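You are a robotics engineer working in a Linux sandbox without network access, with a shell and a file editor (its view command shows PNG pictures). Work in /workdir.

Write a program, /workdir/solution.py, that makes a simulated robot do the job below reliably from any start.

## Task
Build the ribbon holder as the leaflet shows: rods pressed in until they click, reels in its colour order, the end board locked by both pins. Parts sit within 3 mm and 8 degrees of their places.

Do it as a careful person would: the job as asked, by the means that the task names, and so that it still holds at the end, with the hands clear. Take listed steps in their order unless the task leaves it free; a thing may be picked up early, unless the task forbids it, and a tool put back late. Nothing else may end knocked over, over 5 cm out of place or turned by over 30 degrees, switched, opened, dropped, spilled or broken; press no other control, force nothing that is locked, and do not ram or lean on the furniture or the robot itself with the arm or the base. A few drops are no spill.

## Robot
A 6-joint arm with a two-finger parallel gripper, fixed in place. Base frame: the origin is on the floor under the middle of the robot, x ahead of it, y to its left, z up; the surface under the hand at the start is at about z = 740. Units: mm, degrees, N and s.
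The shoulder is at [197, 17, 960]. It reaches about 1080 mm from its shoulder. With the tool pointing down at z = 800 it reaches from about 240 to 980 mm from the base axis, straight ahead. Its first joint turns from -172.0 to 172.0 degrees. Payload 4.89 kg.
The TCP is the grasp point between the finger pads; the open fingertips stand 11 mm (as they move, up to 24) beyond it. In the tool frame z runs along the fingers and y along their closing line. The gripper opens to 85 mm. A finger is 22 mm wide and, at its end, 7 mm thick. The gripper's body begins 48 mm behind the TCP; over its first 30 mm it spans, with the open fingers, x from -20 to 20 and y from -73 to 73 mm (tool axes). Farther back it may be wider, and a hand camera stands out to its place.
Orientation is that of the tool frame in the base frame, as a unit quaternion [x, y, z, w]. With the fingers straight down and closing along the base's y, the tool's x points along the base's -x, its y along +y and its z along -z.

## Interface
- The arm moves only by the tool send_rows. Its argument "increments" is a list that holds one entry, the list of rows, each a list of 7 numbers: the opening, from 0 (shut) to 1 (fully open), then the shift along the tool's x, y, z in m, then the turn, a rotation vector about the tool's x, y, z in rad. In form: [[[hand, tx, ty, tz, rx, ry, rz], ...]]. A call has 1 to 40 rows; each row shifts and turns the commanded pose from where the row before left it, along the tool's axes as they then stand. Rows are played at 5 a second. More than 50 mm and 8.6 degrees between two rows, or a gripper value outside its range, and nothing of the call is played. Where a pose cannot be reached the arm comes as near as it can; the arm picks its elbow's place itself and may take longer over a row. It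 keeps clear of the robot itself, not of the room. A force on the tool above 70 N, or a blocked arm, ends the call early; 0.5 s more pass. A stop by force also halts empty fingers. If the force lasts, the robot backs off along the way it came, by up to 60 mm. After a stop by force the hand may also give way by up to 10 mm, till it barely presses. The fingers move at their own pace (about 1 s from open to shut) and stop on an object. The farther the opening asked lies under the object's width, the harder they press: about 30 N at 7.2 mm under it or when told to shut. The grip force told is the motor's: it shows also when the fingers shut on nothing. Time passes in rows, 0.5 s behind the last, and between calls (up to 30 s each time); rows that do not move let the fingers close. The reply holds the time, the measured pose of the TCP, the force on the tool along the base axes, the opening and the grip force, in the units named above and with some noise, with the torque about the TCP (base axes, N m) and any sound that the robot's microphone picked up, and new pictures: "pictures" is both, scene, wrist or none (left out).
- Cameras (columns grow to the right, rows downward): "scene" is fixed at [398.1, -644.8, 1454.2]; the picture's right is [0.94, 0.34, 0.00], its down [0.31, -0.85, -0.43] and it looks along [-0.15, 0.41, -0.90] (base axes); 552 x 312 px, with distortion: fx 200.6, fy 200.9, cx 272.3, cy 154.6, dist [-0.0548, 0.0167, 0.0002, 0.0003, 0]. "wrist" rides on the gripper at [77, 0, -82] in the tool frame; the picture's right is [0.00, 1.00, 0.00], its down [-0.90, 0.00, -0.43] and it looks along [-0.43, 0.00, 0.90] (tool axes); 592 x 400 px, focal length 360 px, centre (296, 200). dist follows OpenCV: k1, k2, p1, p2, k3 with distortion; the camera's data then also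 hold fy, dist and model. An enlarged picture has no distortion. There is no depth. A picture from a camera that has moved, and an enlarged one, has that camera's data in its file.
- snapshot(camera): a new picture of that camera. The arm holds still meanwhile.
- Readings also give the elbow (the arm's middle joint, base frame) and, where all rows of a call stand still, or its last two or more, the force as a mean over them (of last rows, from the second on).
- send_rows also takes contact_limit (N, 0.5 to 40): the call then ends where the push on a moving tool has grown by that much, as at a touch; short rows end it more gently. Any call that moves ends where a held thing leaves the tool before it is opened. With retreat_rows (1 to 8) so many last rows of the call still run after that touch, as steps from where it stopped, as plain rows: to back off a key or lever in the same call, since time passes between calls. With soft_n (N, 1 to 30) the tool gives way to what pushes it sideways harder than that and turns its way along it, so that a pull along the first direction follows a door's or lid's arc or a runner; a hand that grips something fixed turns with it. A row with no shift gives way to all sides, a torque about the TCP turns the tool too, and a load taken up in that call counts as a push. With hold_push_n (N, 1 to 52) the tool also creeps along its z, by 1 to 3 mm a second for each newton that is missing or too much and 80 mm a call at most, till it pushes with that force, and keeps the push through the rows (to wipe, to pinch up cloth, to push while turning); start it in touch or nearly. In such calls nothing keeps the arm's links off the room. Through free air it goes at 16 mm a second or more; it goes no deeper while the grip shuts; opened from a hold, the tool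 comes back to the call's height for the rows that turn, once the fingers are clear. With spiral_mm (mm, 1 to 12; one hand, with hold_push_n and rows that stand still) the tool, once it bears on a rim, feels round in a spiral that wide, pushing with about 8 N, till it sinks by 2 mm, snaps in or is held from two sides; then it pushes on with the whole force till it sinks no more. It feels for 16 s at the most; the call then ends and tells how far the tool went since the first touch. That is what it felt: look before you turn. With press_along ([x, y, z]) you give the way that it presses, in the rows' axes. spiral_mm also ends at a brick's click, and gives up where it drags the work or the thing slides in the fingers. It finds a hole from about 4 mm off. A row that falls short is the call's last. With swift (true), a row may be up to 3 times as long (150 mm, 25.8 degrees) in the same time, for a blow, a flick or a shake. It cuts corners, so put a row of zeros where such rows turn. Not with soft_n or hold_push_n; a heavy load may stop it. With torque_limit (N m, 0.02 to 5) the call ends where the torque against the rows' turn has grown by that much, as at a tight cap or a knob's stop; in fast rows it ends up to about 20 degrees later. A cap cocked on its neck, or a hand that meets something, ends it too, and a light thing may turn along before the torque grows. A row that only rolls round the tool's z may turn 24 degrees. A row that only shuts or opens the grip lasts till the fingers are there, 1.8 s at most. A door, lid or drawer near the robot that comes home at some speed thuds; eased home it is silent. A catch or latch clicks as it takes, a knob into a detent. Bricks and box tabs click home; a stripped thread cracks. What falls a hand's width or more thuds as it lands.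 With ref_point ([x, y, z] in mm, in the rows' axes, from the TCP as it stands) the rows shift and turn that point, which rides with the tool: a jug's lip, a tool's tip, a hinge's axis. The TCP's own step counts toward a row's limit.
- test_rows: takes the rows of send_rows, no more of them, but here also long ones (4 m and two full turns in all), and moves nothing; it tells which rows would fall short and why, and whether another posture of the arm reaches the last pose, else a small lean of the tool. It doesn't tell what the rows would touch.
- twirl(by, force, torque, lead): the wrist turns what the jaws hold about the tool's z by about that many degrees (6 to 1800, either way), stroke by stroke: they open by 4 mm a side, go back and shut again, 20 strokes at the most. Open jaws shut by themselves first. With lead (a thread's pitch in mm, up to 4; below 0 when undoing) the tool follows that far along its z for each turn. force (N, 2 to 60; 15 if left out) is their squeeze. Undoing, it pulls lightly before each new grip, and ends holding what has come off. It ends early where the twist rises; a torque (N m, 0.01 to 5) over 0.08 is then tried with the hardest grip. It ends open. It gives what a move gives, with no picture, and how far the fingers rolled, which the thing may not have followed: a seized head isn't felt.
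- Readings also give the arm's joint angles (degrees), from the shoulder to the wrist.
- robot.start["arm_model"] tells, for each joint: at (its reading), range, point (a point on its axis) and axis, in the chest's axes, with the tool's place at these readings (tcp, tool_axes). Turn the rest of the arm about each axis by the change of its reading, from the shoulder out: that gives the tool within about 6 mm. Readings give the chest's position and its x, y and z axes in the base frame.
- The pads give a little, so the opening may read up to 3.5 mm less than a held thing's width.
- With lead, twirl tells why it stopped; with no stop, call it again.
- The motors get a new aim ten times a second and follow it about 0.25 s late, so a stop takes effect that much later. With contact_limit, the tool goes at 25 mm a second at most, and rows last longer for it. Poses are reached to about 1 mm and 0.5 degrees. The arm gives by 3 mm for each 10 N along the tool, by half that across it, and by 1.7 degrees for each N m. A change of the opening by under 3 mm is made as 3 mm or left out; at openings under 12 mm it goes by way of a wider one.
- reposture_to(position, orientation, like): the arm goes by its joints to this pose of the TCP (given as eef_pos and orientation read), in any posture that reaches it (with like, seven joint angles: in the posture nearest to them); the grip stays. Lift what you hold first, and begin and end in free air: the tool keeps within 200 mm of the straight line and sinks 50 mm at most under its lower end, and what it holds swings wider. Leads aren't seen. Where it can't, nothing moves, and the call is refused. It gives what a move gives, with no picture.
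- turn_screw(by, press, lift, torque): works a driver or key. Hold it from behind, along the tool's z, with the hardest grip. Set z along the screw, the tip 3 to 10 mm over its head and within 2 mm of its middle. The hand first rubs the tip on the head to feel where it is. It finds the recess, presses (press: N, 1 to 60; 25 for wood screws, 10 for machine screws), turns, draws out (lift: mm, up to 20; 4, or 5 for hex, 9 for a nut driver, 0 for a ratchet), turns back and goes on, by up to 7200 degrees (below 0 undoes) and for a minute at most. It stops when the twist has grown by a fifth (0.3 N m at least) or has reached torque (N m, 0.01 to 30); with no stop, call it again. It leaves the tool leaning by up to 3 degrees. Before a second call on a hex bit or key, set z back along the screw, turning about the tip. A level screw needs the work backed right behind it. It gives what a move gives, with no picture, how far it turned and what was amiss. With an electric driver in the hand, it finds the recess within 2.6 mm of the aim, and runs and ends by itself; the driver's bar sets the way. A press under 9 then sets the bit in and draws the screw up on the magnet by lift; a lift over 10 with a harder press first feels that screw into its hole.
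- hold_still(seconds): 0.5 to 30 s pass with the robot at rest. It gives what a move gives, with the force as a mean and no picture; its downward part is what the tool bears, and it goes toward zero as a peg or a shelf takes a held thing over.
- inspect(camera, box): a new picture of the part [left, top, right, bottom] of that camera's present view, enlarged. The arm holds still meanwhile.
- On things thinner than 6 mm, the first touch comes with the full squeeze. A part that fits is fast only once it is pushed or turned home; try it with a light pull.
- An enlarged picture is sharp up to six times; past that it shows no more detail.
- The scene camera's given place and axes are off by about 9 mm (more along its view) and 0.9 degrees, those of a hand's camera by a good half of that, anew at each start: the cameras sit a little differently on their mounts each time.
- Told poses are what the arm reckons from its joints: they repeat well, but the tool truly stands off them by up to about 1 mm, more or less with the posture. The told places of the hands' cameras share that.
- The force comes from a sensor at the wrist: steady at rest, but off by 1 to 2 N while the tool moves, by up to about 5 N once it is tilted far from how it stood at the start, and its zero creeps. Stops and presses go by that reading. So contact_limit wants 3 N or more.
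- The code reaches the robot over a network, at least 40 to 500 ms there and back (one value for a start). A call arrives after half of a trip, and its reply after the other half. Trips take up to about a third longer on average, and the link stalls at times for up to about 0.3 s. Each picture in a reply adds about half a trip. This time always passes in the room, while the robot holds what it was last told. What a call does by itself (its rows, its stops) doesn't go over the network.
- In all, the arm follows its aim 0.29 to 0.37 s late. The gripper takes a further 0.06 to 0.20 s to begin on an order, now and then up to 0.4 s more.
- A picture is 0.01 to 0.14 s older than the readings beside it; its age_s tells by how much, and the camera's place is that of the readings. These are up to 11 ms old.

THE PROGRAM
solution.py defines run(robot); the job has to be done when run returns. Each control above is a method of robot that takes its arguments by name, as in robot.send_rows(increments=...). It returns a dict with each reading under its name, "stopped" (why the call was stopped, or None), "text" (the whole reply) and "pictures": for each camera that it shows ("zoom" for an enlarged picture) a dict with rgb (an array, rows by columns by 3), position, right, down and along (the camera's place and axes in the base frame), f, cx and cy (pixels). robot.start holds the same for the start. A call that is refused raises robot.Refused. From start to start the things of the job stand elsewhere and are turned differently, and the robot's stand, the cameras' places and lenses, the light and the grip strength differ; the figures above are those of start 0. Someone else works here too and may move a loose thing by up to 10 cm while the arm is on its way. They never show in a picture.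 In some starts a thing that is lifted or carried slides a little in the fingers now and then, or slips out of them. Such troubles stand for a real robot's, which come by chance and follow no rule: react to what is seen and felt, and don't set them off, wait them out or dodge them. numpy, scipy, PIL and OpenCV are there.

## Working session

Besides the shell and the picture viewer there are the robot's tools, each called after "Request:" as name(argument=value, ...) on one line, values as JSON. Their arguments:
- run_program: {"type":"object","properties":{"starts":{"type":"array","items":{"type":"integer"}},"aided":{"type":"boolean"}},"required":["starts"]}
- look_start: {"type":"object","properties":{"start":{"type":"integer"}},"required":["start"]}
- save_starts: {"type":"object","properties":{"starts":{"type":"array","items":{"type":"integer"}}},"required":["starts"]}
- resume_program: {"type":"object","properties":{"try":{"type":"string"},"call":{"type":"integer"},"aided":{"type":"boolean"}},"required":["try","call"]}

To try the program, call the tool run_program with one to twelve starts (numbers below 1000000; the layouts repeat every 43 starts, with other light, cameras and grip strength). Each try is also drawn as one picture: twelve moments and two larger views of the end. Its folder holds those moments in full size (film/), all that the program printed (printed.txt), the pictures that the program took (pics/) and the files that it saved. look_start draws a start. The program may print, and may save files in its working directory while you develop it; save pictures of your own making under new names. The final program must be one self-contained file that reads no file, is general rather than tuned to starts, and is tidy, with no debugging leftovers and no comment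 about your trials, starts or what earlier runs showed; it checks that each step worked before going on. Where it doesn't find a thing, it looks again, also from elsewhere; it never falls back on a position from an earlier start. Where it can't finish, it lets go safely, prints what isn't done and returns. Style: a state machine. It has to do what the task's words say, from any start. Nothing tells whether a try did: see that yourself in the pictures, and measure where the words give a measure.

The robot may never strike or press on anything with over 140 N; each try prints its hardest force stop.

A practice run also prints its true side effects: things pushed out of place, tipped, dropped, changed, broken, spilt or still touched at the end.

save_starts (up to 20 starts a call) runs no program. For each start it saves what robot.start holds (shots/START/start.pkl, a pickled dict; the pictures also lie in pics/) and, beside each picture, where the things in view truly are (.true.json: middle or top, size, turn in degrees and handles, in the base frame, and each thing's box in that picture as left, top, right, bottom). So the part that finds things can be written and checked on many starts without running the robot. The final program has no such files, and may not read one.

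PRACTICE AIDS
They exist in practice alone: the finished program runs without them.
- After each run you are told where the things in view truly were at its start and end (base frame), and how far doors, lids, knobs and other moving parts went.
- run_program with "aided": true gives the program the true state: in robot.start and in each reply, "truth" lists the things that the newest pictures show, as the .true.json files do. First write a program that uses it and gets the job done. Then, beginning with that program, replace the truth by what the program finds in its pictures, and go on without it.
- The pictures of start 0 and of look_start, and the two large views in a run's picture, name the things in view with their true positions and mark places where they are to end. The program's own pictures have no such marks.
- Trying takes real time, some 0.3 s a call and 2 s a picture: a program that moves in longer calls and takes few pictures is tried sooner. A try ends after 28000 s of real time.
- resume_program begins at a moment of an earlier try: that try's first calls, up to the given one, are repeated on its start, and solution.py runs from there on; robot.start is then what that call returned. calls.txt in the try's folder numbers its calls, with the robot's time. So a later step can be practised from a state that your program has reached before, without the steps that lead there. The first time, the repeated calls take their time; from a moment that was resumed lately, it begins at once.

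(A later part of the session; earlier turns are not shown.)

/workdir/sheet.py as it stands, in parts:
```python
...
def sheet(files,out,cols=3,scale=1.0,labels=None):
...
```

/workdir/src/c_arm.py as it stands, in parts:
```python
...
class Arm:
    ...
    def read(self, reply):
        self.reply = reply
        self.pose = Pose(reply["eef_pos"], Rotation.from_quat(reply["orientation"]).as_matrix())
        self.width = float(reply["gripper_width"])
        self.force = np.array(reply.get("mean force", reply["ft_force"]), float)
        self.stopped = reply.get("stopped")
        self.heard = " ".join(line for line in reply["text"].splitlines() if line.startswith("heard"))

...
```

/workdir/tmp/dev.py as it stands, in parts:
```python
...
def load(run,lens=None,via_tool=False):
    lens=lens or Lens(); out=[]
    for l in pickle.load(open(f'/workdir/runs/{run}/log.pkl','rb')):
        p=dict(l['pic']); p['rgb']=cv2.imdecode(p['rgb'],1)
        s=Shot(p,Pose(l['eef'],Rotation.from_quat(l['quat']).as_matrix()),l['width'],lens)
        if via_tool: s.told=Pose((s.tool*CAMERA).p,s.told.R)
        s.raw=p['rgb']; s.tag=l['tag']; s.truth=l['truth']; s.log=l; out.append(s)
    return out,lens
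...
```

```bash
cd /workdir && ls && cat build.sh && wc -l src/*.py && cat src/a_geom.py src/b_parts.py
```

```text
__pycache__
build.sh
devlib.py
pics
runs
sheet.py
shots
solution.py
src
start0
tmp
#!/bin/bash
# usage: build.sh [extra files]  -> solution.py
cd /workdir; cat src/[a-y]_*.py "$@" > solution.py; python3 -m py_compile solution.py
  118 src/a_geom.py
  162 src/b_parts.py
  155 src/c_arm.py
  249 src/d_sight.py
  684 total
import cv2
import numpy as np
from scipy.spatial.transform import Rotation

UP = np.array([0.0, 0.0, 1.0])
TABLE_Z = 740.0


# ---------------------------------------------------------------- geometry

def unit(v):
    v = np.asarray(v, float)
    return v / np.maximum(np.linalg.norm(v, axis=-1, keepdims=True), 1e-12)


def turn(rotvec):
    return Rotation.from_rotvec(rotvec).as_matrix()


def rotvec_of(R):
    return Rotation.from_matrix(R).as_rotvec()


def rot_x(deg):
    c, s = np.cos(np.radians(deg)), np.sin(np.radians(deg))
    return np.array([[1, 0, 0], [0, c, -s], [0, s, c]])


def rot_y(deg):
    c, s = np.cos(np.radians(deg)), np.sin(np.radians(deg))
    return np.array([[c, 0, s], [0, 1, 0], [-s, 0, c]])


def rot_z(deg):
    c, s = np.cos(np.radians(deg)), np.sin(np.radians(deg))
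    return np.array([[c, -s, 0], [s, c, 0], [0, 0, 1]])


def wrap(deg):
    return (deg + 180.0) % 360.0 - 180.0


def heading(v):
    return np.degrees(np.arctan2(v[1], v[0]))


def angle_between(a, b):
    return np.degrees(np.arccos(np.clip(unit(a) @ unit(b), -1, 1)))


def grid(*axes):
    return np.stack(np.meshgrid(*axes, indexing="ij"), -1).reshape(-1, len(axes)).astype(float)


class Pose:
    """A rigid frame: origin p and axes R (as columns)."""

    def __init__(self, p=(0, 0, 0), R=None):
        self.p = np.array(p, float)
        self.R = np.eye(3) if R is None else np.array(R, float)

    def __mul__(self, other):
        return Pose(self.p + self.R @ other.p, self.R @ other.R)

    def inv(self):
        return Pose(-self.R.T @ self.p, self.R.T)

    def at(self, points):
        return np.asarray(points, float) @ self.R.T + self.p

    def local(self, points):
        return (np.asarray(points, float) - self.p) @ self.R

    def shifted(self, shift):
        return Pose(self.p + shift, self.R)

    def toward(self, other, share):
        return Pose(self.p + share * (other.p - self.p), self.R @ turn(share * rotvec_of(self.R.T @ other.R)))

    def gap(self, other):
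        """Distance and angle to another pose."""
        return np.linalg.norm(other.p - self.p), np.degrees(np.linalg.norm(rotvec_of(self.R.T @ other.R)))


class Box:
    def __init__(self, low, high):
        self.middle, self.half = np.add(high, low) / 2.0, np.subtract(high, low) / 2.0

    def distance(self, points):
        q = np.abs(points - self.middle) - self.half
        return np.linalg.norm(np.maximum(q, 0), axis=-1) + np.minimum(q.max(-1), 0)


class Drum:
    """A cylinder round the x axis."""

    def __init__(self, start, end, radius):
        self.middle, self.half, self.radius = (start + end) / 2.0, (end - start) / 2.0, radius

    def distance(self, points):
        a = np.abs(points[..., 0] - self.middle) - self.half
        b = np.hypot(points[..., 1], points[..., 2]) - self.radius
        return np.hypot(np.maximum(a, 0), np.maximum(b, 0)) + np.minimum(np.maximum(a, b), 0)


class Body:
    """Solids placed in the room."""

    def __init__(self, solids, pose):
        self.solids, self.pose = solids, pose

    def distance(self, points):
        points = self.pose.local(points)
        return np.min([solid.distance(points) for solid in self.solids], axis=0)


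def distance_to(bodies, points):
    return np.min([body.distance(points) for body in bodies], axis=0)


# ---------------------------------------------------------------- the parts
# Holder frame: the origin is on the table under the middle of the upright's inner face,
# x runs along the rods to their free ends and z points up. Round parts lie along their x.

PLATE_TOP, PLATE_END, HALF_WIDTH, UPRIGHT_TOP = 14.0, 156.0, 78.0, 86.0
ROD_Y, ROD_Z, ROD_END = 38.0, 52.0, 124.0
PIN_X, PIN_Y = 127.0, 62.0
BOARD_X = 111.0
BOARD_OUTLINE = np.array([(-78, -36), (78, -36), (78, 16), (72, 30), (58, 36), (-58, 36), (-72, 30), (-78, 16)], float)

# The leaflet's steps 3 to 9: colour, width, side of the holder, middle along the rod.
REELS = (("purple", 34, 1, 17.8), ("orange", 34, 1, 52.4), ("pink", 34, 1, 87.0),
         ("red", 25, -1, 13.5), ("yellow", 25, -1, 39.4), ("green", 25, -1, 65.4), ("blue", 25, -1, 91.4))

SMOOTH, CREASE, RIM = 0, 1, 2


def lathe(profile, creases=(), sides=48):
    """Edges of a turned part, as rows (start, end, normal on either side, outward, kind)."""
    t = np.linspace(0, 2 * np.pi, sides + 1)
    ring = np.c_[0 * t, np.cos(t), np.sin(t)]
    radial, axis = unit(ring[:-1] + ring[1:]), np.array([1.0, 0, 0])
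    normals = [unit((r0 - r1) * axis + (x1 - x0) * radial) for (x0, r0), (x1, r1) in zip(profile, profile[1:])]
    edges = []
    for k, (x, r) in enumerate(profile[:-1]):
        here, there = x * axis + r * ring, profile[k + 1][0] * axis + profile[k + 1][1] * ring
        for i in range(sides):
            n = normals[k][i]
            edges.append((here[i], there[i], normals[k][i - 1], n, n, SMOOTH))
            if k > 0:
                m = normals[k - 1][i]
                edges.append((here[i], here[i + 1], m, n, m + n, CREASE if k in creases else SMOOTH))
    return edges


def prism(outline, start, end, skip=lambda a, b: False):
    """Edges of a board whose outline in y and z is drawn out along x."""
    axis, edges = np.array([1.0, 0, 0]), []
    corners = np.c_[np.zeros(len(outline)), outline]
    sides = np.roll(corners, -1, 0) - corners
    normals = unit(np.cross(sides, axis))
    for i, corner in enumerate(corners):
        n, m = normals[i], normals[i - 1]
        edges.append((corner + start * axis, corner + end * axis, m, n, m + n, CREASE))
        for x, face in ((start, -axis), (end, axis)):
            edges.append((corner + x * axis, corner + sides[i] + x * axis, face, n, face + n, CREASE))
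    return [edge for edge in edges if not skip(edge[0], edge[1])]


def rim(centre, normal, radius, kind=RIM, sides=24):
    """Edges round a hole in a flat face."""
    normal = np.array(normal, float)
    a = np.array([0.0, 1, 0])
    t = np.linspace(0, 2 * np.pi, sides + 1)[:, None]
    ring = radius * (np.cos(t) * a + np.sin(t) * np.cross(normal, a))
    return [(centre + p, centre + q, normal, normal, -p, kind) for p, q in zip(ring, ring[1:])]


class Shape:
    """What a thing looks like (edges and colour) and the room that it takes (solids)."""

    def __init__(self, kind, colour, edges, solids):
        self.kind, self.colour, self.solids = kind, colour, solids
        self.start, self.end, self.left, self.right, self.outward, self.style = (
            np.array(column, float) for column in zip(*edges))
        self.corners = np.unique(np.round(np.r_[self.start, self.end], 2), axis=0)

    def at(self, pose):
        return Body(self.solids, pose)

    def bottom(self, pose):
        return pose.at(self.corners)[:, 2].min()


def holder_shape():
    plate = np.array([(-78, 0), (78, 0), (78, PLATE_TOP), (-78, PLATE_TOP)], float)
    edges = prism(plate, 0, PLATE_END, lambda a, b: a[0] == b[0] == 0)
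    edges += prism(BOARD_OUTLINE + (0, 50), -18, 0, lambda a, b: a[2] == b[2] == PLATE_TOP)
    for side in (-1, 1):
        edges += rim((PIN_X, side * PIN_Y, PLATE_TOP), UP, 6.05) + rim((0, side * ROD_Y, ROD_Z), (1, 0, 0), 6.7)
    solids = [Box((-18, -78, 0), (PLATE_END, 78, PLATE_TOP)), Box((-18, -78, 0), (0, 78, 66)),
              Box((-18, -70, 0), (0, 70, 80)), Box((-18, -58, 0), (0, 58, UPRIGHT_TOP)),
              Box((42, -101, 0), (66, 101, 4))]
    return Shape("holder", "white", edges, solids)


def board_shape():
    edges = prism(BOARD_OUTLINE, -6, 6)
    for x, y in grid((-6, 6), (-ROD_Y, ROD_Y)):
        edges += rim((x, y, 2), (np.sign(x), 0, 0), 9.0)
    solids = [Box((-6, -78, -36), (6, 78, 16)), Box((-6, -72, -36), (6, 72, 30)), Box((-6, -58, -36), (6, 58, 36))]
    return Shape("board", "white", edges, solids)


def reel_shape(colour, width):
    h = width / 2.0
    edges = lathe([(-h, 0), (-h, 27), (2 - h, 27), (2 - h, 26)], (1,))
    edges += lathe([(h - 2, 26), (h - 2, 27), (h, 27), (h, 0)], (2,))
    for side in (-1, 1):
        edges += rim((side * h, 0, 0), (side, 0, 0), 9.0, CREASE)
    return Shape("reel", colour, edges, [Drum(-h, h, 26), Drum(-h, 2 - h, 27), Drum(h - 2, h, 27)])


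HOLDER = holder_shape()
BOARD = board_shape()
ROD = Shape("rod", "wood",
            lathe([(-68.5, 0), (-68.5, 3.3), (-67.3, 4.5), (-55.5, 4.5), (-55.5, 6), (65, 6), (68.5, 4), (68.5, 0)]),
            [Drum(-67.5, -55.5, 4.5), Drum(-55.5, 65, 6), Drum(65, 68.5, 4)])
PIN = Shape("pin", "red",
            lathe([(-11.5, 0), (-11.5, 8), (10, 8), (11.5, 9), (16.5, 9), (21.5, 5), (21.5, 0)]),
            [Drum(-21.5, -11.5, 4), Drum(-11.5, 11.5, 8), Drum(11.5, 16.5, 9), Drum(16.5, 21.5, 5)])


# ---------------------------------------------------------------- the hand

CAMERA = Pose((77, 0, -82), np.array([[0, 1, 0], [-0.9027, 0, -0.4302], [-0.4302, 0, 0.9027]]).T)
FULL_OPENING = 85.0


def fingertip(opening):
    """How far the fingertips stand beyond the TCP."""
    return np.sqrt(57.5 ** 2 - (opening / 2 - 5.65) ** 2) - 33.0


def finger_pieces(opening):
    """The convex pieces of both fingers, each as two rectangles (half x, y from, y to, z) to loft between."""
    y, z = opening / 2.0, fingertip(opening)
    knuckle_y, knuckle_z = np.interp(opening, (12, 54, 85), (58, 64, 66)), np.interp(opening, (12, 54, 85), (-72, -82, -93))
    link_y, link_z = y + 7 + (6.2 - y) * 0.35, z - 44.5 + (-38.5 - z) * 0.35
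    pieces = [((11, y, y + 7.5, z), (11, y, y + 7.5, z - 38)),
              ((7.5, y + 7, y + 13.5, z - 6), (12, y + 1, y + 26, z - 38)),
              ((13.5, y + 1, y + 27, z - 38), (13.5, y + 1, y + 31, z - 52)),
              ((13.5, y + 1, y + 14, z - 40), (17.5, link_y - 8, link_y + 8, link_z)),
              ((17.5, link_y - 8, link_y + 8, link_z), (19.5, 6, 21, -88)),
              ((13.5, y + 17, y + 32, z - 50), (14, knuckle_y - 8, knuckle_y + 7, knuckle_z - 5))]
    return pieces + [tuple((h, -b, -a, z) for h, a, b, z in piece) for piece in pieces]


def loft(piece, counts):
    """Points through a lofted piece."""
    s, t, u = grid(*(np.linspace(0, 1, n) for n in counts)).T
    half, low, high, z = np.outer(piece[0], 1 - u) + np.outer(piece[1], u)
    return np.c_[half * (2 * s - 1), low + (high - low) * t, z]


def hand_points(opening):
    """Points over the fingers, palm, camera and wrist, in the tool frame."""
    points = [loft(piece, (4, 3, 7)) for piece in finger_pieces(opening)]
    points.append(loft(((15, -20, 20, -49), (19, -44, 44, -90)), (3, 6, 4)))
    points.append(grid((-59, -47, -35), (-18, 0, 18), (-86, -108, -130)))
    points.append(grid((-15, 0, 15), (-16, 0, 16), (0, -14, -28)) @ rot_y(-25.5).T + (77, 0, -84))
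    t = np.radians(np.arange(0, 360, 20))
    for radius, z in ((38, -100), (39, -125), (46, -150), (48, -180), (62, -205), (62, -245), (62, -295)):
        points.append(np.c_[radius * np.cos(t), radius * np.sin(t), z + 0 * t])
    return np.concatenate(points)


def hand_down(yaw, pitch=0.0):
    """Tool axes with the fingers down and the camera facing the heading yaw; a pitch lowers the camera."""
    return rot_z(yaw) @ np.diag([-1.0, 1, -1]) @ rot_y(-pitch)
```

```bash
cd /workdir && cat src/c_arm.py src/d_sight.py
```

```text
# ---------------------------------------------------------------- the arm

class Kinematics:
    """Tells from the arm's model whether, and with which joint angles, a pose is reached."""

    JOINTS = [0, 1, 3, 4, 5, 6]
    SPARE = np.array([[4, 4, 14, 6, 8, 4], [4, 4, 5, 6, 8, 4]])

    def __init__(self, start):
        model = start["arm_model"]
        chest = Pose(start["chest position"], np.array(start["chest axes"], float).T)
        self.at = np.array(model["at"], float)[self.JOINTS]
        self.points = chest.at(np.array(model["point"], float)[self.JOINTS])
        self.axes = unit(np.array(model["axis"], float)[self.JOINTS] @ chest.R.T)
        self.tool = chest * Pose(model["tcp"], np.array(model["tool_axes"], float).T)
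        low, high = np.array(model["range"], float)[self.JOINTS].T
        self.low, self.high = low + self.SPARE[0], high - self.SPARE[1]
        self.centre = self.points[0] * (1, 1, 0)

    def forward(self, angles):
        R, p, points, axes = np.eye(3), np.zeros(3), [], []
        for point, axis, step in zip(self.points, self.axes, turn(self.axes * np.radians(angles - self.at)[:, None])):
            points.append(R @ point + p)
            axes.append(R @ axis)
            R, p = R @ step, p + R @ (point - step @ point)
        return Pose(p, R) * self.tool, np.array(points), np.array(axes)

    def solve(self, goal):
        """Joint angles for a tool pose, in the arm's usual posture, or None where it is out of reach."""
        swing = wrap(heading(goal.p - self.centre) - heading(self.tool.p - self.centre))
        roll = heading(goal.R[:, 1]) - heading(self.tool.R[:, 1])
        angles = self.at + (swing, 0, 0, 0, 0, swing - roll)
        for _ in range(25):
            pose, points, axes = self.forward(angles)
            error = np.r_[goal.p - pose.p, 300 * rotvec_of(goal.R @ pose.R.T)]
            if np.linalg.norm(error) < 0.5:
                angles[[0, 5]] = wrap(angles[[0, 5]])
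                return angles if np.all((angles >= self.low) & (angles <= self.high)) else None
            J = np.c_[np.cross(axes, pose.p - points), 300 * axes].T
            step = np.degrees(np.linalg.solve(J.T @ J + 25 * np.eye(6), J.T @ error))
            angles += step * min(1.0, 20.0 / np.abs(step).max())
        return None

    def reaches(self, *poses):
        return all(self.solve(pose) is not None for pose in poses)


class Arm:
    """Turns poses into rows and keeps track of the commanded pose."""

    def __init__(self, robot):
        self.robot = robot
        self.kinematics = Kinematics(robot.start)
        self.read(robot.start)
        self.aim, self.agreed = self.pose, 1
        self.opening = min(self.width, FULL_OPENING)

    def read(self, reply):
        self.reply = reply
        self.pose = Pose(reply["eef_pos"], Rotation.from_quat(reply["orientation"]).as_matrix())
        self.width = float(reply["gripper_width"])
        self.force = np.array(reply.get("mean force", reply["ft_force"]), float)
        self.stopped = reply.get("stopped")
        self.heard = " ".join(line for line in reply["text"].splitlines() if line.startswith("heard"))

    def steps(self, start, goal, pace):
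        distance, angle = start.gap(goal)
        count = int(np.ceil(max(distance / pace, angle / 7.5, 1e-6)))
        return [start.toward(goal, (k + 1) / count) for k in range(count)]

    def play(self, poses, rest=0, pictures="none", **options):
        """Sends one row for each pose. Returns False where the robot stopped early."""
        poses = list(poses) + [poses[-1]] * rest
        for first in range(0, len(poses), 40):
            batch, rows, here = poses[first:first + 40], [], self.aim
            for pose in batch:
                row = np.r_[self.opening / FULL_OPENING, here.local(pose.p) / 1000, rotvec_of(here.R.T @ pose.R)]
                rows.append([float(value) for value in np.round(row, 7)])
                here = pose
            last = first + 40 >= len(poses)
            self.read(self.robot.send_rows(increments=[rows], pictures=pictures if last else "none", **options))
            if self.stopped:
                self.aim, self.agreed = self.pose, 1
                return False
            self.aim = here
        return True

    def move(self, *waypoints, pace=40.0, rest=0, pictures="none"):
        """Goes through free air along straight lines, pausing at the corners."""
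        poses, here = [], self.aim
        for goal in waypoints:
            poses += [here] * (2 if poses else 0) + self.steps(here, goal, pace)
            here = goal
        return self.glide(poses, rest, pictures)

    def glide(self, poses, rest=0, pictures="none"):
        arrived = self.play(poses, rest, pictures)
        if arrived:
            self.agreed += 1
            distance, angle = self.aim.gap(self.pose)
            share = 1.0 if distance > 3 or angle > 2 else max(1.0 / self.agreed, 0.2)
            self.aim = self.aim.toward(self.pose, share)
        return arrived

    def swing(self, start, goal, pace):
        """Poses from start to goal that pass round the base and turn the hand the way its joint allows."""
        centre = self.kinematics.centre
        a, b = start.p - centre, goal.p - centre
        sweep = wrap(heading(b) - heading(a))
        yaw = wrap(heading(goal.R[:, 1]) - heading(start.R[:, 1]))
        first, last = self.kinematics.solve(start), self.kinematics.solve(goal)
        if first is not None and last is not None:
            allowed = (last[0] - first[0]) - (last[5] - first[5])
            yaw = allowed + wrap(yaw - allowed)
        level = Pose(goal.p, rot_z(-yaw) @ goal.R)
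        distance, tilt = start.gap(level)
        round_base = np.hypot(*(a + b)[:2]) / 2 < 380 and abs(sweep) > 30
        if round_base:
            distance += np.radians(abs(sweep)) * np.hypot(*b[:2]) / 2
        count = int(np.ceil(max(distance / pace, np.hypot(tilt, yaw) / 7.5, 1e-6)))
        poses = []
        for share in np.arange(1, count + 1) / count:
            pose = start.toward(level, share)
            if round_base:
                pose.p = centre + rot_z(sweep * share) @ (a + share * (rot_z(-sweep) @ b - a))
            poses.append(Pose(pose.p, rot_z(yaw * share) @ pose.R))
        return poses

    def travel(self, goal, height, pace=40.0, rest=0, pictures="none"):
        """Goes to goal with the TCP no lower than height on the level part of the way."""
        start = Pose((*self.aim.p[:2], max(self.aim.p[2], height)), self.aim.R)
        end = Pose((*goal.p[:2], max(goal.p[2], height)), goal.R)
        poses = []
        if start.p[2] > self.aim.p[2] + 0.5:
            poses += self.steps(self.aim, start, pace) + [start]
        poses += self.swing(start, end, pace)
        if end.p[2] > goal.p[2] + 0.5:
            poses += [end, end] + self.steps(end, goal, pace)
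        return self.glide(poses, rest, pictures)

    def feel(self, goal, limit, pace=5.0, pictures="none", **options):
        """Goes slowly straight to goal. Returns False where it met something first."""
        start = self.aim
        if self.play(self.steps(start, goal, pace), 0, pictures, contact_limit=limit, **options):
            return True
        if "on the row's line" in self.stopped:
            way = goal.p - start.p
            self.aim = start.toward(goal, (self.pose.p - start.p) @ way / max(way @ way, 1e-6))
        return False

    def grip(self, opening, pictures="none"):
        self.opening = float(np.clip(opening, 0, FULL_OPENING))
        self.play([self.aim], 1, pictures)


# ---------------------------------------------------------------- pictures

class Lens:
    """What is learnt about the hand camera: how it really sits, and its colour cast."""

    def __init__(self):
        self.mount = Pose()
        self.balance = np.ones(3, np.float32)


class Shot:
    """One picture of the hand camera."""

    def __init__(self, picture, tool, opening, lens):
        self.lens, self.tool, self.opening = lens, tool, opening
        U, _, V = np.linalg.svd(np.array([picture[name] for name in ("right", "down", "along")], float).T)
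        self.told = Pose(picture["position"], U @ V)
        self.f, self.centre = picture["f"], np.array([picture["cx"], picture["cy"]]) - 0.5
        self.rgb = cv2.GaussianBlur(np.asarray(picture["rgb"], np.float32), (0, 0), 0.8)
        self.size = np.array(self.rgb.shape[1::-1])
        self.colours = {}
        self.open_view = np.ones(self.rgb.shape[:2], np.uint8)
        for piece in finger_pieces(opening):
            hull = cv2.convexHull(np.clip(self.project(tool.at(loft(piece, (2, 2, 2)))), -5000, 5000).astype(np.int32))
            cv2.fillConvexPoly(self.open_view, hull, 0)
        self.open_view = cv2.erode(self.open_view, np.ones((5, 5), np.uint8))

    @property
    def camera(self):
        return self.told * self.lens.mount

    def project(self, points):
        q = self.camera.local(points)
        return self.f * q[..., :2] / np.maximum(q[..., 2:], 1.0) + self.centre

    def rays(self, pixels):
        flat = (np.asarray(pixels, float) - self.centre) / self.f
        return np.concatenate([flat, np.ones_like(flat[..., :1])], -1) @ self.camera.R.T

    def on_level(self, pixels, z):
        rays, eye = self.rays(pixels), self.camera.p
        return eye + rays * (z - eye[2]) / np.minimum(rays[..., 2:], -1e-3)

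    def scale(self, point):
        """Pixels to a millimetre at that point."""
        return self.f / max(self.camera.local(point)[2], 1.0)

    def sample(self, image, pixels):
        pixels = np.asarray(pixels, np.float32)
        flat = pixels.reshape(len(pixels), -1, 2)
        values = cv2.remap(image, flat[..., 0], flat[..., 1], cv2.INTER_LINEAR, borderMode=cv2.BORDER_REPLICATE)
        return values.reshape(pixels.shape[:-1] + image.shape[2:])

    def shows(self, pixels, border=3):
        inside = np.all((pixels > border) & (pixels < self.size - 1 - border), -1)
        column, row = np.clip(np.round(pixels), 0, self.size - 1).astype(int).T
        return inside & (self.open_view[row, column] > 0)

    def colour(self, name):
        """How much each pixel is of that colour, from 0 to 1."""
        if name not in self.colours:
            hue, saturation, value = cv2.split(cv2.cvtColor(self.rgb * self.lens.balance, cv2.COLOR_RGB2HSV))
            self.colours[name] = likeness(name, hue, saturation, value).astype(np.float32)
        return self.colours[name]


def ramp(values, low, high):
    return np.clip((values - low) / (high - low), 0, 1)


# colour: middle hue, half range of the hue, least saturation
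HUES = {"purple": (266, 22, 0.3), "orange": (19, 7, 0.66), "pink": (333, 13, 0.3), "red": (356, 10, 0.55),
        "yellow": (46, 7, 0.66), "green": (146, 25, 0.35), "blue": (217, 20, 0.35), "wood": (33, 14, 0.3)}


def likeness(name, hue, saturation, value):
    if name == "white":
        return ramp(saturation, 0.34, 0.22) * ramp(value, 50, 90)
    middle, half, least = HUES[name]
    return (ramp(np.abs(wrap(hue - middle)), half + 3, half - 3) * ramp(saturation, least - 0.08, least + 0.08)
            * ramp(value, 14, 30))


# ---------------------------------------------------------------- fitting a shape to pictures

class Matches:
    """Points of a shape (in its own frame) and the picture lines that they should lie on."""

    def __init__(self, shot, points, normals, targets, weights):
        self.shot, self.points, self.normals, self.targets, self.weights = shot, points, normals, targets, weights


def visible_edges(shot, shape, pose, others=(), count=180):
    """Evenly spread points of the edges that the shot shows: points, pixels, outward normals, is outline."""
    eye = pose.local(shot.camera.p)
    sight = unit(eye - shape.start)
    left, right = (shape.left * sight).sum(1), (shape.right * sight).sum(1)
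    facing = np.minimum(left, right)
    outline = ((left * right <= 0) & (left != right)) | ((shape.style == RIM) & (facing > 0.25))
    chosen = np.flatnonzero(outline | ((shape.style == CREASE) & (facing > 0.15)))
    along = shot.project(pose.at(shape.end[chosen])) - shot.project(pose.at(shape.start[chosen]))
    lengths = np.minimum(np.linalg.norm(along, axis=1), 600) * np.where(shape.style[chosen] == RIM, 2.5, 1) + 1e-6
    ends = np.cumsum(lengths)
    marks = (np.arange(count) + 0.5) / count * ends[-1]
    k = np.searchsorted(ends, marks)
    edge, share = chosen[k], 1 - (ends[k] - marks) / lengths[k]
    points = shape.start[edge] + share[:, None] * (shape.end[edge] - shape.start[edge])
    world = pose.at(points)
    pixels, normals = shot.project(world), unit(along[k][:, ::-1] * (1, -1))
    outward = shot.project(pose.at(points + 0.2 * unit(shape.outward[edge]))) - pixels
    normals *= np.where((outward * normals).sum(1) < 0, -1, 1)[:, None]
    depths = np.r_[1.5, 3, 5, np.arange(8, 110, 5.0)]
    line = world[:, None] + unit(shot.camera.p - world)[:, None] * depths[:, None]
    clear = distance_to([shape.at(pose), *others], line).min(1) > -0.25
    keep = clear & shot.shows(pixels)
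    return points[keep], pixels[keep], normals[keep], outline[edge][keep]


def find_edges(shot, colour, pixels, normals, outline, reach):
    """Offsets along the normals to the likeliest edges, and how plain each is (0 to 1)."""
    offsets = np.arange(-reach - 2.5, reach + 2.51, 0.5)
    lines = pixels[:, None] + normals[:, None] * offsets[:, None]
    rgb, member = shot.sample(shot.rgb, lines), shot.sample(shot.colour(colour), lines)
    slope = np.linalg.norm(rgb[:, 2:] - rgb[:, :-2], axis=2)[:, 3:-3] / np.sqrt(rgb[:, 4:-4].mean(2) / 128 + 0.1)
    drop = np.clip(member[:, :-8] - member[:, 8:], -0.2, 1)
    fitting = np.where(outline[:, None], 0.25 + 0.75 * drop, 0.6)
    peak = (slope[:, 1:-1] >= slope[:, :-2]) & (slope[:, 1:-1] > slope[:, 2:])
    offsets = offsets[5:-5]
    score = np.minimum(slope, 40 + slope / 5)[:, 1:-1] * fitting[:, 1:-1] * np.exp(-0.5 * (offsets / reach) ** 2) * peak
    rows, k = np.arange(len(pixels)), score.argmax(1)
    a, b, c = slope[rows, k], slope[rows, k + 1], slope[rows, k + 2]
    found = offsets[k] + 0.25 * np.clip((a - c) / np.minimum(a - 2 * b + c, -1e-6), -1, 1)
    return found, ramp(b, 3, 9) * (score[rows, k] > 0) * np.clip(2 * fitting[rows, k + 1], 0.1, 1)


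def match_edges(shot, shape, pose, others, reach):
    points, pixels, normals, outline = visible_edges(shot, shape, pose, others)
    if not len(points):
        return Matches(shot, points, normals, pixels, np.zeros(0))
    offsets, plain = find_edges(shot, shape.colour, pixels, normals, outline, reach)
    return Matches(shot, points, normals, pixels + normals * offsets[:, None], plain * np.where(outline, 1, 0.5))


class Guess:
    """A pose with how far it may be off: shifts (mm) along and turns (degrees) about the axes of basis."""

    def __init__(self, pose, shifts, turns, basis=np.eye(3)):
        self.pose, self.basis = pose, basis
        self.spread = np.r_[shifts, np.radians(turns)]


MOUNT_SPREAD = np.r_[5, 5, 5, np.radians([0.6, 0.6, 0.6])]


def improve(pose, guess, matches, slack, lens=None):
    """One robust least squares step on the pose and, with lens, on the camera's mount."""
    size = 6 if lens is None else 12
    off = np.r_[(pose.p - guess.pose.p) @ guess.basis, rotvec_of(pose.R @ guess.pose.R.T) @ guess.basis]
    spread = guess.spread
    if lens is not None:
        off, spread = np.r_[off, lens.mount.p, rotvec_of(lens.mount.R)], np.r_[spread, MOUNT_SPREAD]
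    H, g = np.diag(1 / spread ** 2), off / spread ** 2
    for m in matches:
        camera, world = m.shot.camera, pose.at(m.points)
        q = camera.local(world)
        miss = ((m.shot.project(world) - m.targets) * m.normals).sum(1)
        pull = m.shot.f / q[:, 2:] * np.c_[m.normals, -(m.normals * q[:, :2]).sum(1) / q[:, 2]]
        in_room = pull @ camera.R.T
        J = np.c_[in_room @ guess.basis, np.cross(world - pose.p, in_room) @ guess.basis, -pull, np.cross(pull, q)][:, :size]
        weights = m.weights / (1 + (miss / slack) ** 2) / slack ** 2 * min(1.0, 60.0 / max(len(miss), 1))
        H, g = H + (J.T * weights) @ J, g + (J.T * weights) @ miss
    step = -np.linalg.solve(H, g)
    if lens is not None:
        lens.mount = lens.mount * Pose(step[6:9], turn(step[9:]))
    return Pose(pose.p + guess.basis @ step[:3], turn(guess.basis @ step[3:6]) @ pose.R)


def fit_edges(shots, shape, guess, reaches, others=(), start=None, lens=None):
    """Draws the shape's edges on to those in the shots, searching less far each round."""
    pose = guess.pose if start is None else start
    for reach in reaches:
        matches = [match_edges(shot, shape, pose, others, reach) for shot in shots]
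        for slack in (reach / 2, reach / 4, reach / 5):
            pose = improve(pose, guess, matches, max(slack, 0.4), lens)
    return pose


def support(shot, shape, pose, others=(), within=1.3):
    """The share of the shape's visible outline that the shot bears out, and the share that is in view."""
    _, pixels, normals, outline = visible_edges(shot, shape, pose, others)
    if outline.sum() < 8:
        return 0.0, 0.0
    offsets, plain = find_edges(shot, shape.colour, pixels[outline], normals[outline], outline[outline], 2.5)
    return float(np.mean(plain * (np.abs(offsets) < within))), len(pixels) / 180.0


# ---------------------------------------------------------------- finding the holder

def dark_spots(shot, level):
    """Places on a level where the picture shows a dark spot of a pin hole's size on white."""
    grey = shot.rgb.mean(2)
    width = int(18 * shot.f / (shot.camera.p[2] - level)) | 1
    around = cv2.morphologyEx(grey, cv2.MORPH_CLOSE, cv2.getStructuringElement(cv2.MORPH_ELLIPSE, (width, width)))
    _, _, stats, middles = cv2.connectedComponentsWithStats(((grey < 0.55 * around) & (around > 80)).astype(np.uint8))
    ring = 11 * np.c_[np.cos(np.arange(12) * np.pi / 6), np.sin(np.arange(12) * np.pi / 6), np.zeros(12)]
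    spots = []
    for (_, _, w, h, area), middle in zip(stats[1:], middles[1:]):
        spot = shot.on_level(middle, level)
        across = 12 * shot.scale(spot)
        if 0.5 * across < max(w, h) < 1.5 * across and area > 0.45 * w * h:
            if shot.sample(shot.colour("white"), shot.project(spot + ring)).mean() > 0.7:
                spots.append(spot)
    return spots


def find_holder(shot):
    """The holder's pose from its two pin holes and its white plate, or None."""
    spots = dark_spots(shot, TABLE_Z + PLATE_TOP)
    inside = grid(np.arange(70, 150, 10), np.arange(-48, 49, 12), [PLATE_TOP])
    outside = np.r_[grid(np.arange(90, 150, 10), (-96, 96), [0]), grid([170], np.arange(-60, 61, 15), [0])]
    best, best_support = None, 0.55
    for a in spots:
        for b in spots:
            if abs(np.linalg.norm(a - b) - 2 * PIN_Y) > 9:
                continue
            R = rot_z(heading(a - b) - 90)
            pose = Pose((a + b) / 2 - R @ (PIN_X, 0, PLATE_TOP), R)
            white = [shot.sample(shot.colour("white"), shot.project(pose.at(points))).mean() for points in (inside, outside)]
            if white[0] > 0.75 and white[1] < 0.5:
                pose = fit_edges([shot], HOLDER, Guess(pose, (8, 8, 8), (0.5, 0.5, 4)), (6, 4, 3, 2))
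                share, _ = support(shot, HOLDER, pose)
                if share > best_support:
                    best, best_support = pose, share
    return best


def reel_bearing(picture, centre):
    """The heading, from the arm's base, at which the room camera sees most purple and pink, or None."""
    rgb = cv2.GaussianBlur(np.asarray(picture["rgb"], np.float32), (0, 0), 0.8)
    hue, saturation, value = cv2.split(cv2.cvtColor(rgb, cv2.COLOR_RGB2HSV))
    rows, columns = np.nonzero((hue > 250) & (hue < 340) & (saturation > 0.3) & (value > 50))
    rays = (np.outer((columns - picture["cx"]) / picture["f"], picture["right"])
            + np.outer((rows - picture["cy"]) / picture["f"], picture["down"]) + picture["along"])
    rays = rays[rays[:, 2] < -0.1]
    points = picture["position"] + rays * (TABLE_Z + 40 - picture["position"][2]) / rays[:, 2:] - centre
    points = points[np.hypot(points[:, 0], points[:, 1]) < 1100]
    return float(np.median(heading(points.T))) if len(points) > 5 else None
```

```bash
cd /workdir && cat tmp/dev.py tmp/collect.py sheet.py; ls runs shots | head -80; nproc; free -g
```

```text
import sys,pickle,time,glob,json; sys.path.insert(0,'/workdir')
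src=''.join(open(f).read() for f in sorted(glob.glob('/workdir/src/[a-y]_*.py')))
exec(compile(src,'all','exec'))
from sheet import sheet
def load(run,lens=None,via_tool=False):
    lens=lens or Lens(); out=[]
    for l in pickle.load(open(f'/workdir/runs/{run}/log.pkl','rb')):
        p=dict(l['pic']); p['rgb']=cv2.imdecode(p['rgb'],1)
        s=Shot(p,Pose(l['eef'],Rotation.from_quat(l['quat']).as_matrix()),l['width'],lens)
        if via_tool: s.told=Pose((s.tool*CAMERA).p,s.told.R)
        s.raw=p['rgb']; s.tag=l['tag']; s.truth=l['truth']; s.log=l; out.append(s)
    return out,lens
def draw(s,items,im=None):
    im=s.raw[...,::-1].copy() if im is None else im
    for shape,pose,*col in items:
        _,px,_,ol=visible_edges(s,shape,pose)
        for p,o in zip(px,ol): cv2.circle(im,tuple((p*4).round().astype(int).tolist()),3,col[0] if col else (0,255,0) if o else (255,255,0),-1,cv2.LINE_AA,2)
    return im

import pickle
def run(robot):
    arm=Arm(robot); lens=Lens(); log=[]
    def keep(tag,reply,name='wrist'):
        p=dict(reply['pictures'][name]); p['rgb']=cv2.imencode('.png',p['rgb'])[1]
        log.append(dict(tag=tag,pic=p,eef=reply['eef_pos'],quat=reply['orientation'],width=reply['gripper_width'],truth=reply.get('truth')))
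        pickle.dump(log,open('log.pkl','wb'))
    def look(tag,goal,h=0):
        if not arm.kinematics.reaches(goal): print(tag,'unreachable'); return None
        ok=arm.travel(goal,h,pace=45,rest=1,pictures='wrist')
        if not ok or arm.pose.gap(goal)[0]>2: print(tag,arm.stopped,arm.pose.gap(goal))
        keep(tag,arm.reply)
        return Shot(arm.reply['pictures']['wrist'],arm.pose,arm.width,lens)
    def view(target,distance,yaw,pitch,lift=8):
        R=hand_down(yaw,pitch)
        sight=R@CAMERA.R@np.array([0,-np.sin(np.radians(lift)),np.cos(np.radians(lift))])
        return Pose(target-distance*sight-R@CAMERA.p,R)
    c=arm.kinematics.centre
    b=reel_bearing(robot.start['pictures']['scene'],c)
    for d in (0,-35,35):
        s=look('find',Pose(c+rot_z(b+d)@(500,0,1050),hand_down(b+d)),1040)
        H=find_holder(s)
        if H is not None: break
    print('holder',H.p,heading(H.R[:,0]),d)
    yaw=heading(-H.R[:,0]); T=H.at((65,0,30))
    for dy,p in((-55,5),(0,-15),(55,5),(0,25)):
        look('cal',view(T,290,yaw+dy,p,3))
    look('work',view(H.at((60,0,30)),230,yaw,0,3))
    for u,v,D in((-190,-20,380),(260,80,400),(430,40,400)):
        look('survey',view(H.at((u,v,30)),D,yaw,10,8),900)
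    things={}
    for l in log:
        for t in l['truth']: things[t['name'],tuple(t['centre'])]=t
    seen=set()
    for (n,_),t in things.items():
        if n in('end board','locking pin','holder rod') and (n=='locking pin' or n not in seen):
            seen.add(n); look(n,view(np.array(t['centre']),230,yaw,0,8),900)
    for n in ('purple','blue','green'):
        t=[t for t in things.values() if t['name'].startswith(n)]
        if t:
            for p in (10,20,30,40):
                g=view(np.array(t[0]['centre']),220,yaw,p,8)
                if arm.kinematics.reaches(g): look(n,g,900); break
import sys, cv2, numpy as np
def sheet(files,out,cols=3,scale=1.0,labels=None):
    ims=[]
    for i,f in enumerate(files):
        im=cv2.imread(f) if isinstance(f,str) else f
        if scale!=1: im=cv2.resize(im,None,fx=scale,fy=scale,interpolation=cv2.INTER_AREA if scale<1 else cv2.INTER_CUBIC)
        if labels: cv2.putText(im,str(labels[i]),(5,18),0,0.6,(0,255,0),2)
        ims.append(im)
    h=max(i.shape[0] for i in ims); w=max(i.shape[1] for i in ims)
    rows=(len(ims)+cols-1)//cols
    S=np.zeros((rows*h,cols*w,3),np.uint8)
    for i,im in enumerate(ims):
        S[(i//cols)*h:(i//cols)*h+im.shape[0],(i%cols)*w:(i%cols)*w+im.shape[1]]=im
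    cv2.imwrite(out,S)
if __name__=='__main__':
    sheet(sys.argv[4:],sys.argv[1],int(sys.argv[2]),float(sys.argv[3]),[s.split('/')[-1][:-4] for s in sys.argv[4:]])
runs:
002_start1
005_start7
006_start7
007_start7
008_start7
009_start7
010_start0
010_start11
010_start14
010_start2
010_start22
010_start28
010_start29
010_start36
010_start4
010_start6
010_start8
010_start9
011_start0

shots:
0
1
10
11
12
13
14
15
16
17
18
19
2
20
21
22
23
24
25
26
27
28
29
3
30
31
32
33
34
35
36
37
38
39
4
40
41
42
5
6
7
8
9
2
               total        used        free      shared  buff/cache   available
Mem:               3           0           3           0           0           3
Swap:              0           0           0
```

View /workdir/start0/pics/000_scene.png

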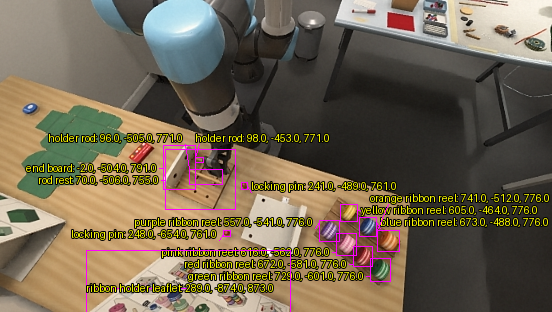

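```bash
cd /workdir && cat > tmp/v1.py <<'EOF'
exec(open('/workdir/tmp/dev.py').read())
sh,lens=load('010_start4')
sheet([s.raw[...,::-1].copy() for s in sh if s.tag not in('cal',)][:12],'/workdir/tmp/o.png',3,0.9,[s.tag for s in sh if s.tag not in('cal',)])
print(sh[-1].truth[:3])
print(sh[-1].log['pic'].keys())
EOF
python3 tmp/v1.py
```

```text
[{'name': 'locking pin', 'centre': [609.0, 263.0, 761.0], 'size': [18.0, 18.0, 43.0], 'yaw': 79.0, 'tilt': 0, 'foot_top_z': [740.0, 783.0]}, {'name': 'locking pin', 'centre': [416.0, 176.0, 766.0], 'size': [18.0, 18.0, 43.0], 'yaw': -84.0, 'tilt': 0, 'foot_top_z': [744.0, 787.0]}, {'name': 'end board', 'centre': [367.0, 86.0, 791.0], 'size': [12.0, 156.0, 72.0], 'yaw': -84.0, 'tilt': 0, 'foot_top_z': [755.0, 827.0]}]
dict_keys(['position', 'right', 'down', 'along', 'f', 'cx', 'cy', 'age_s', 'rgb'])
```

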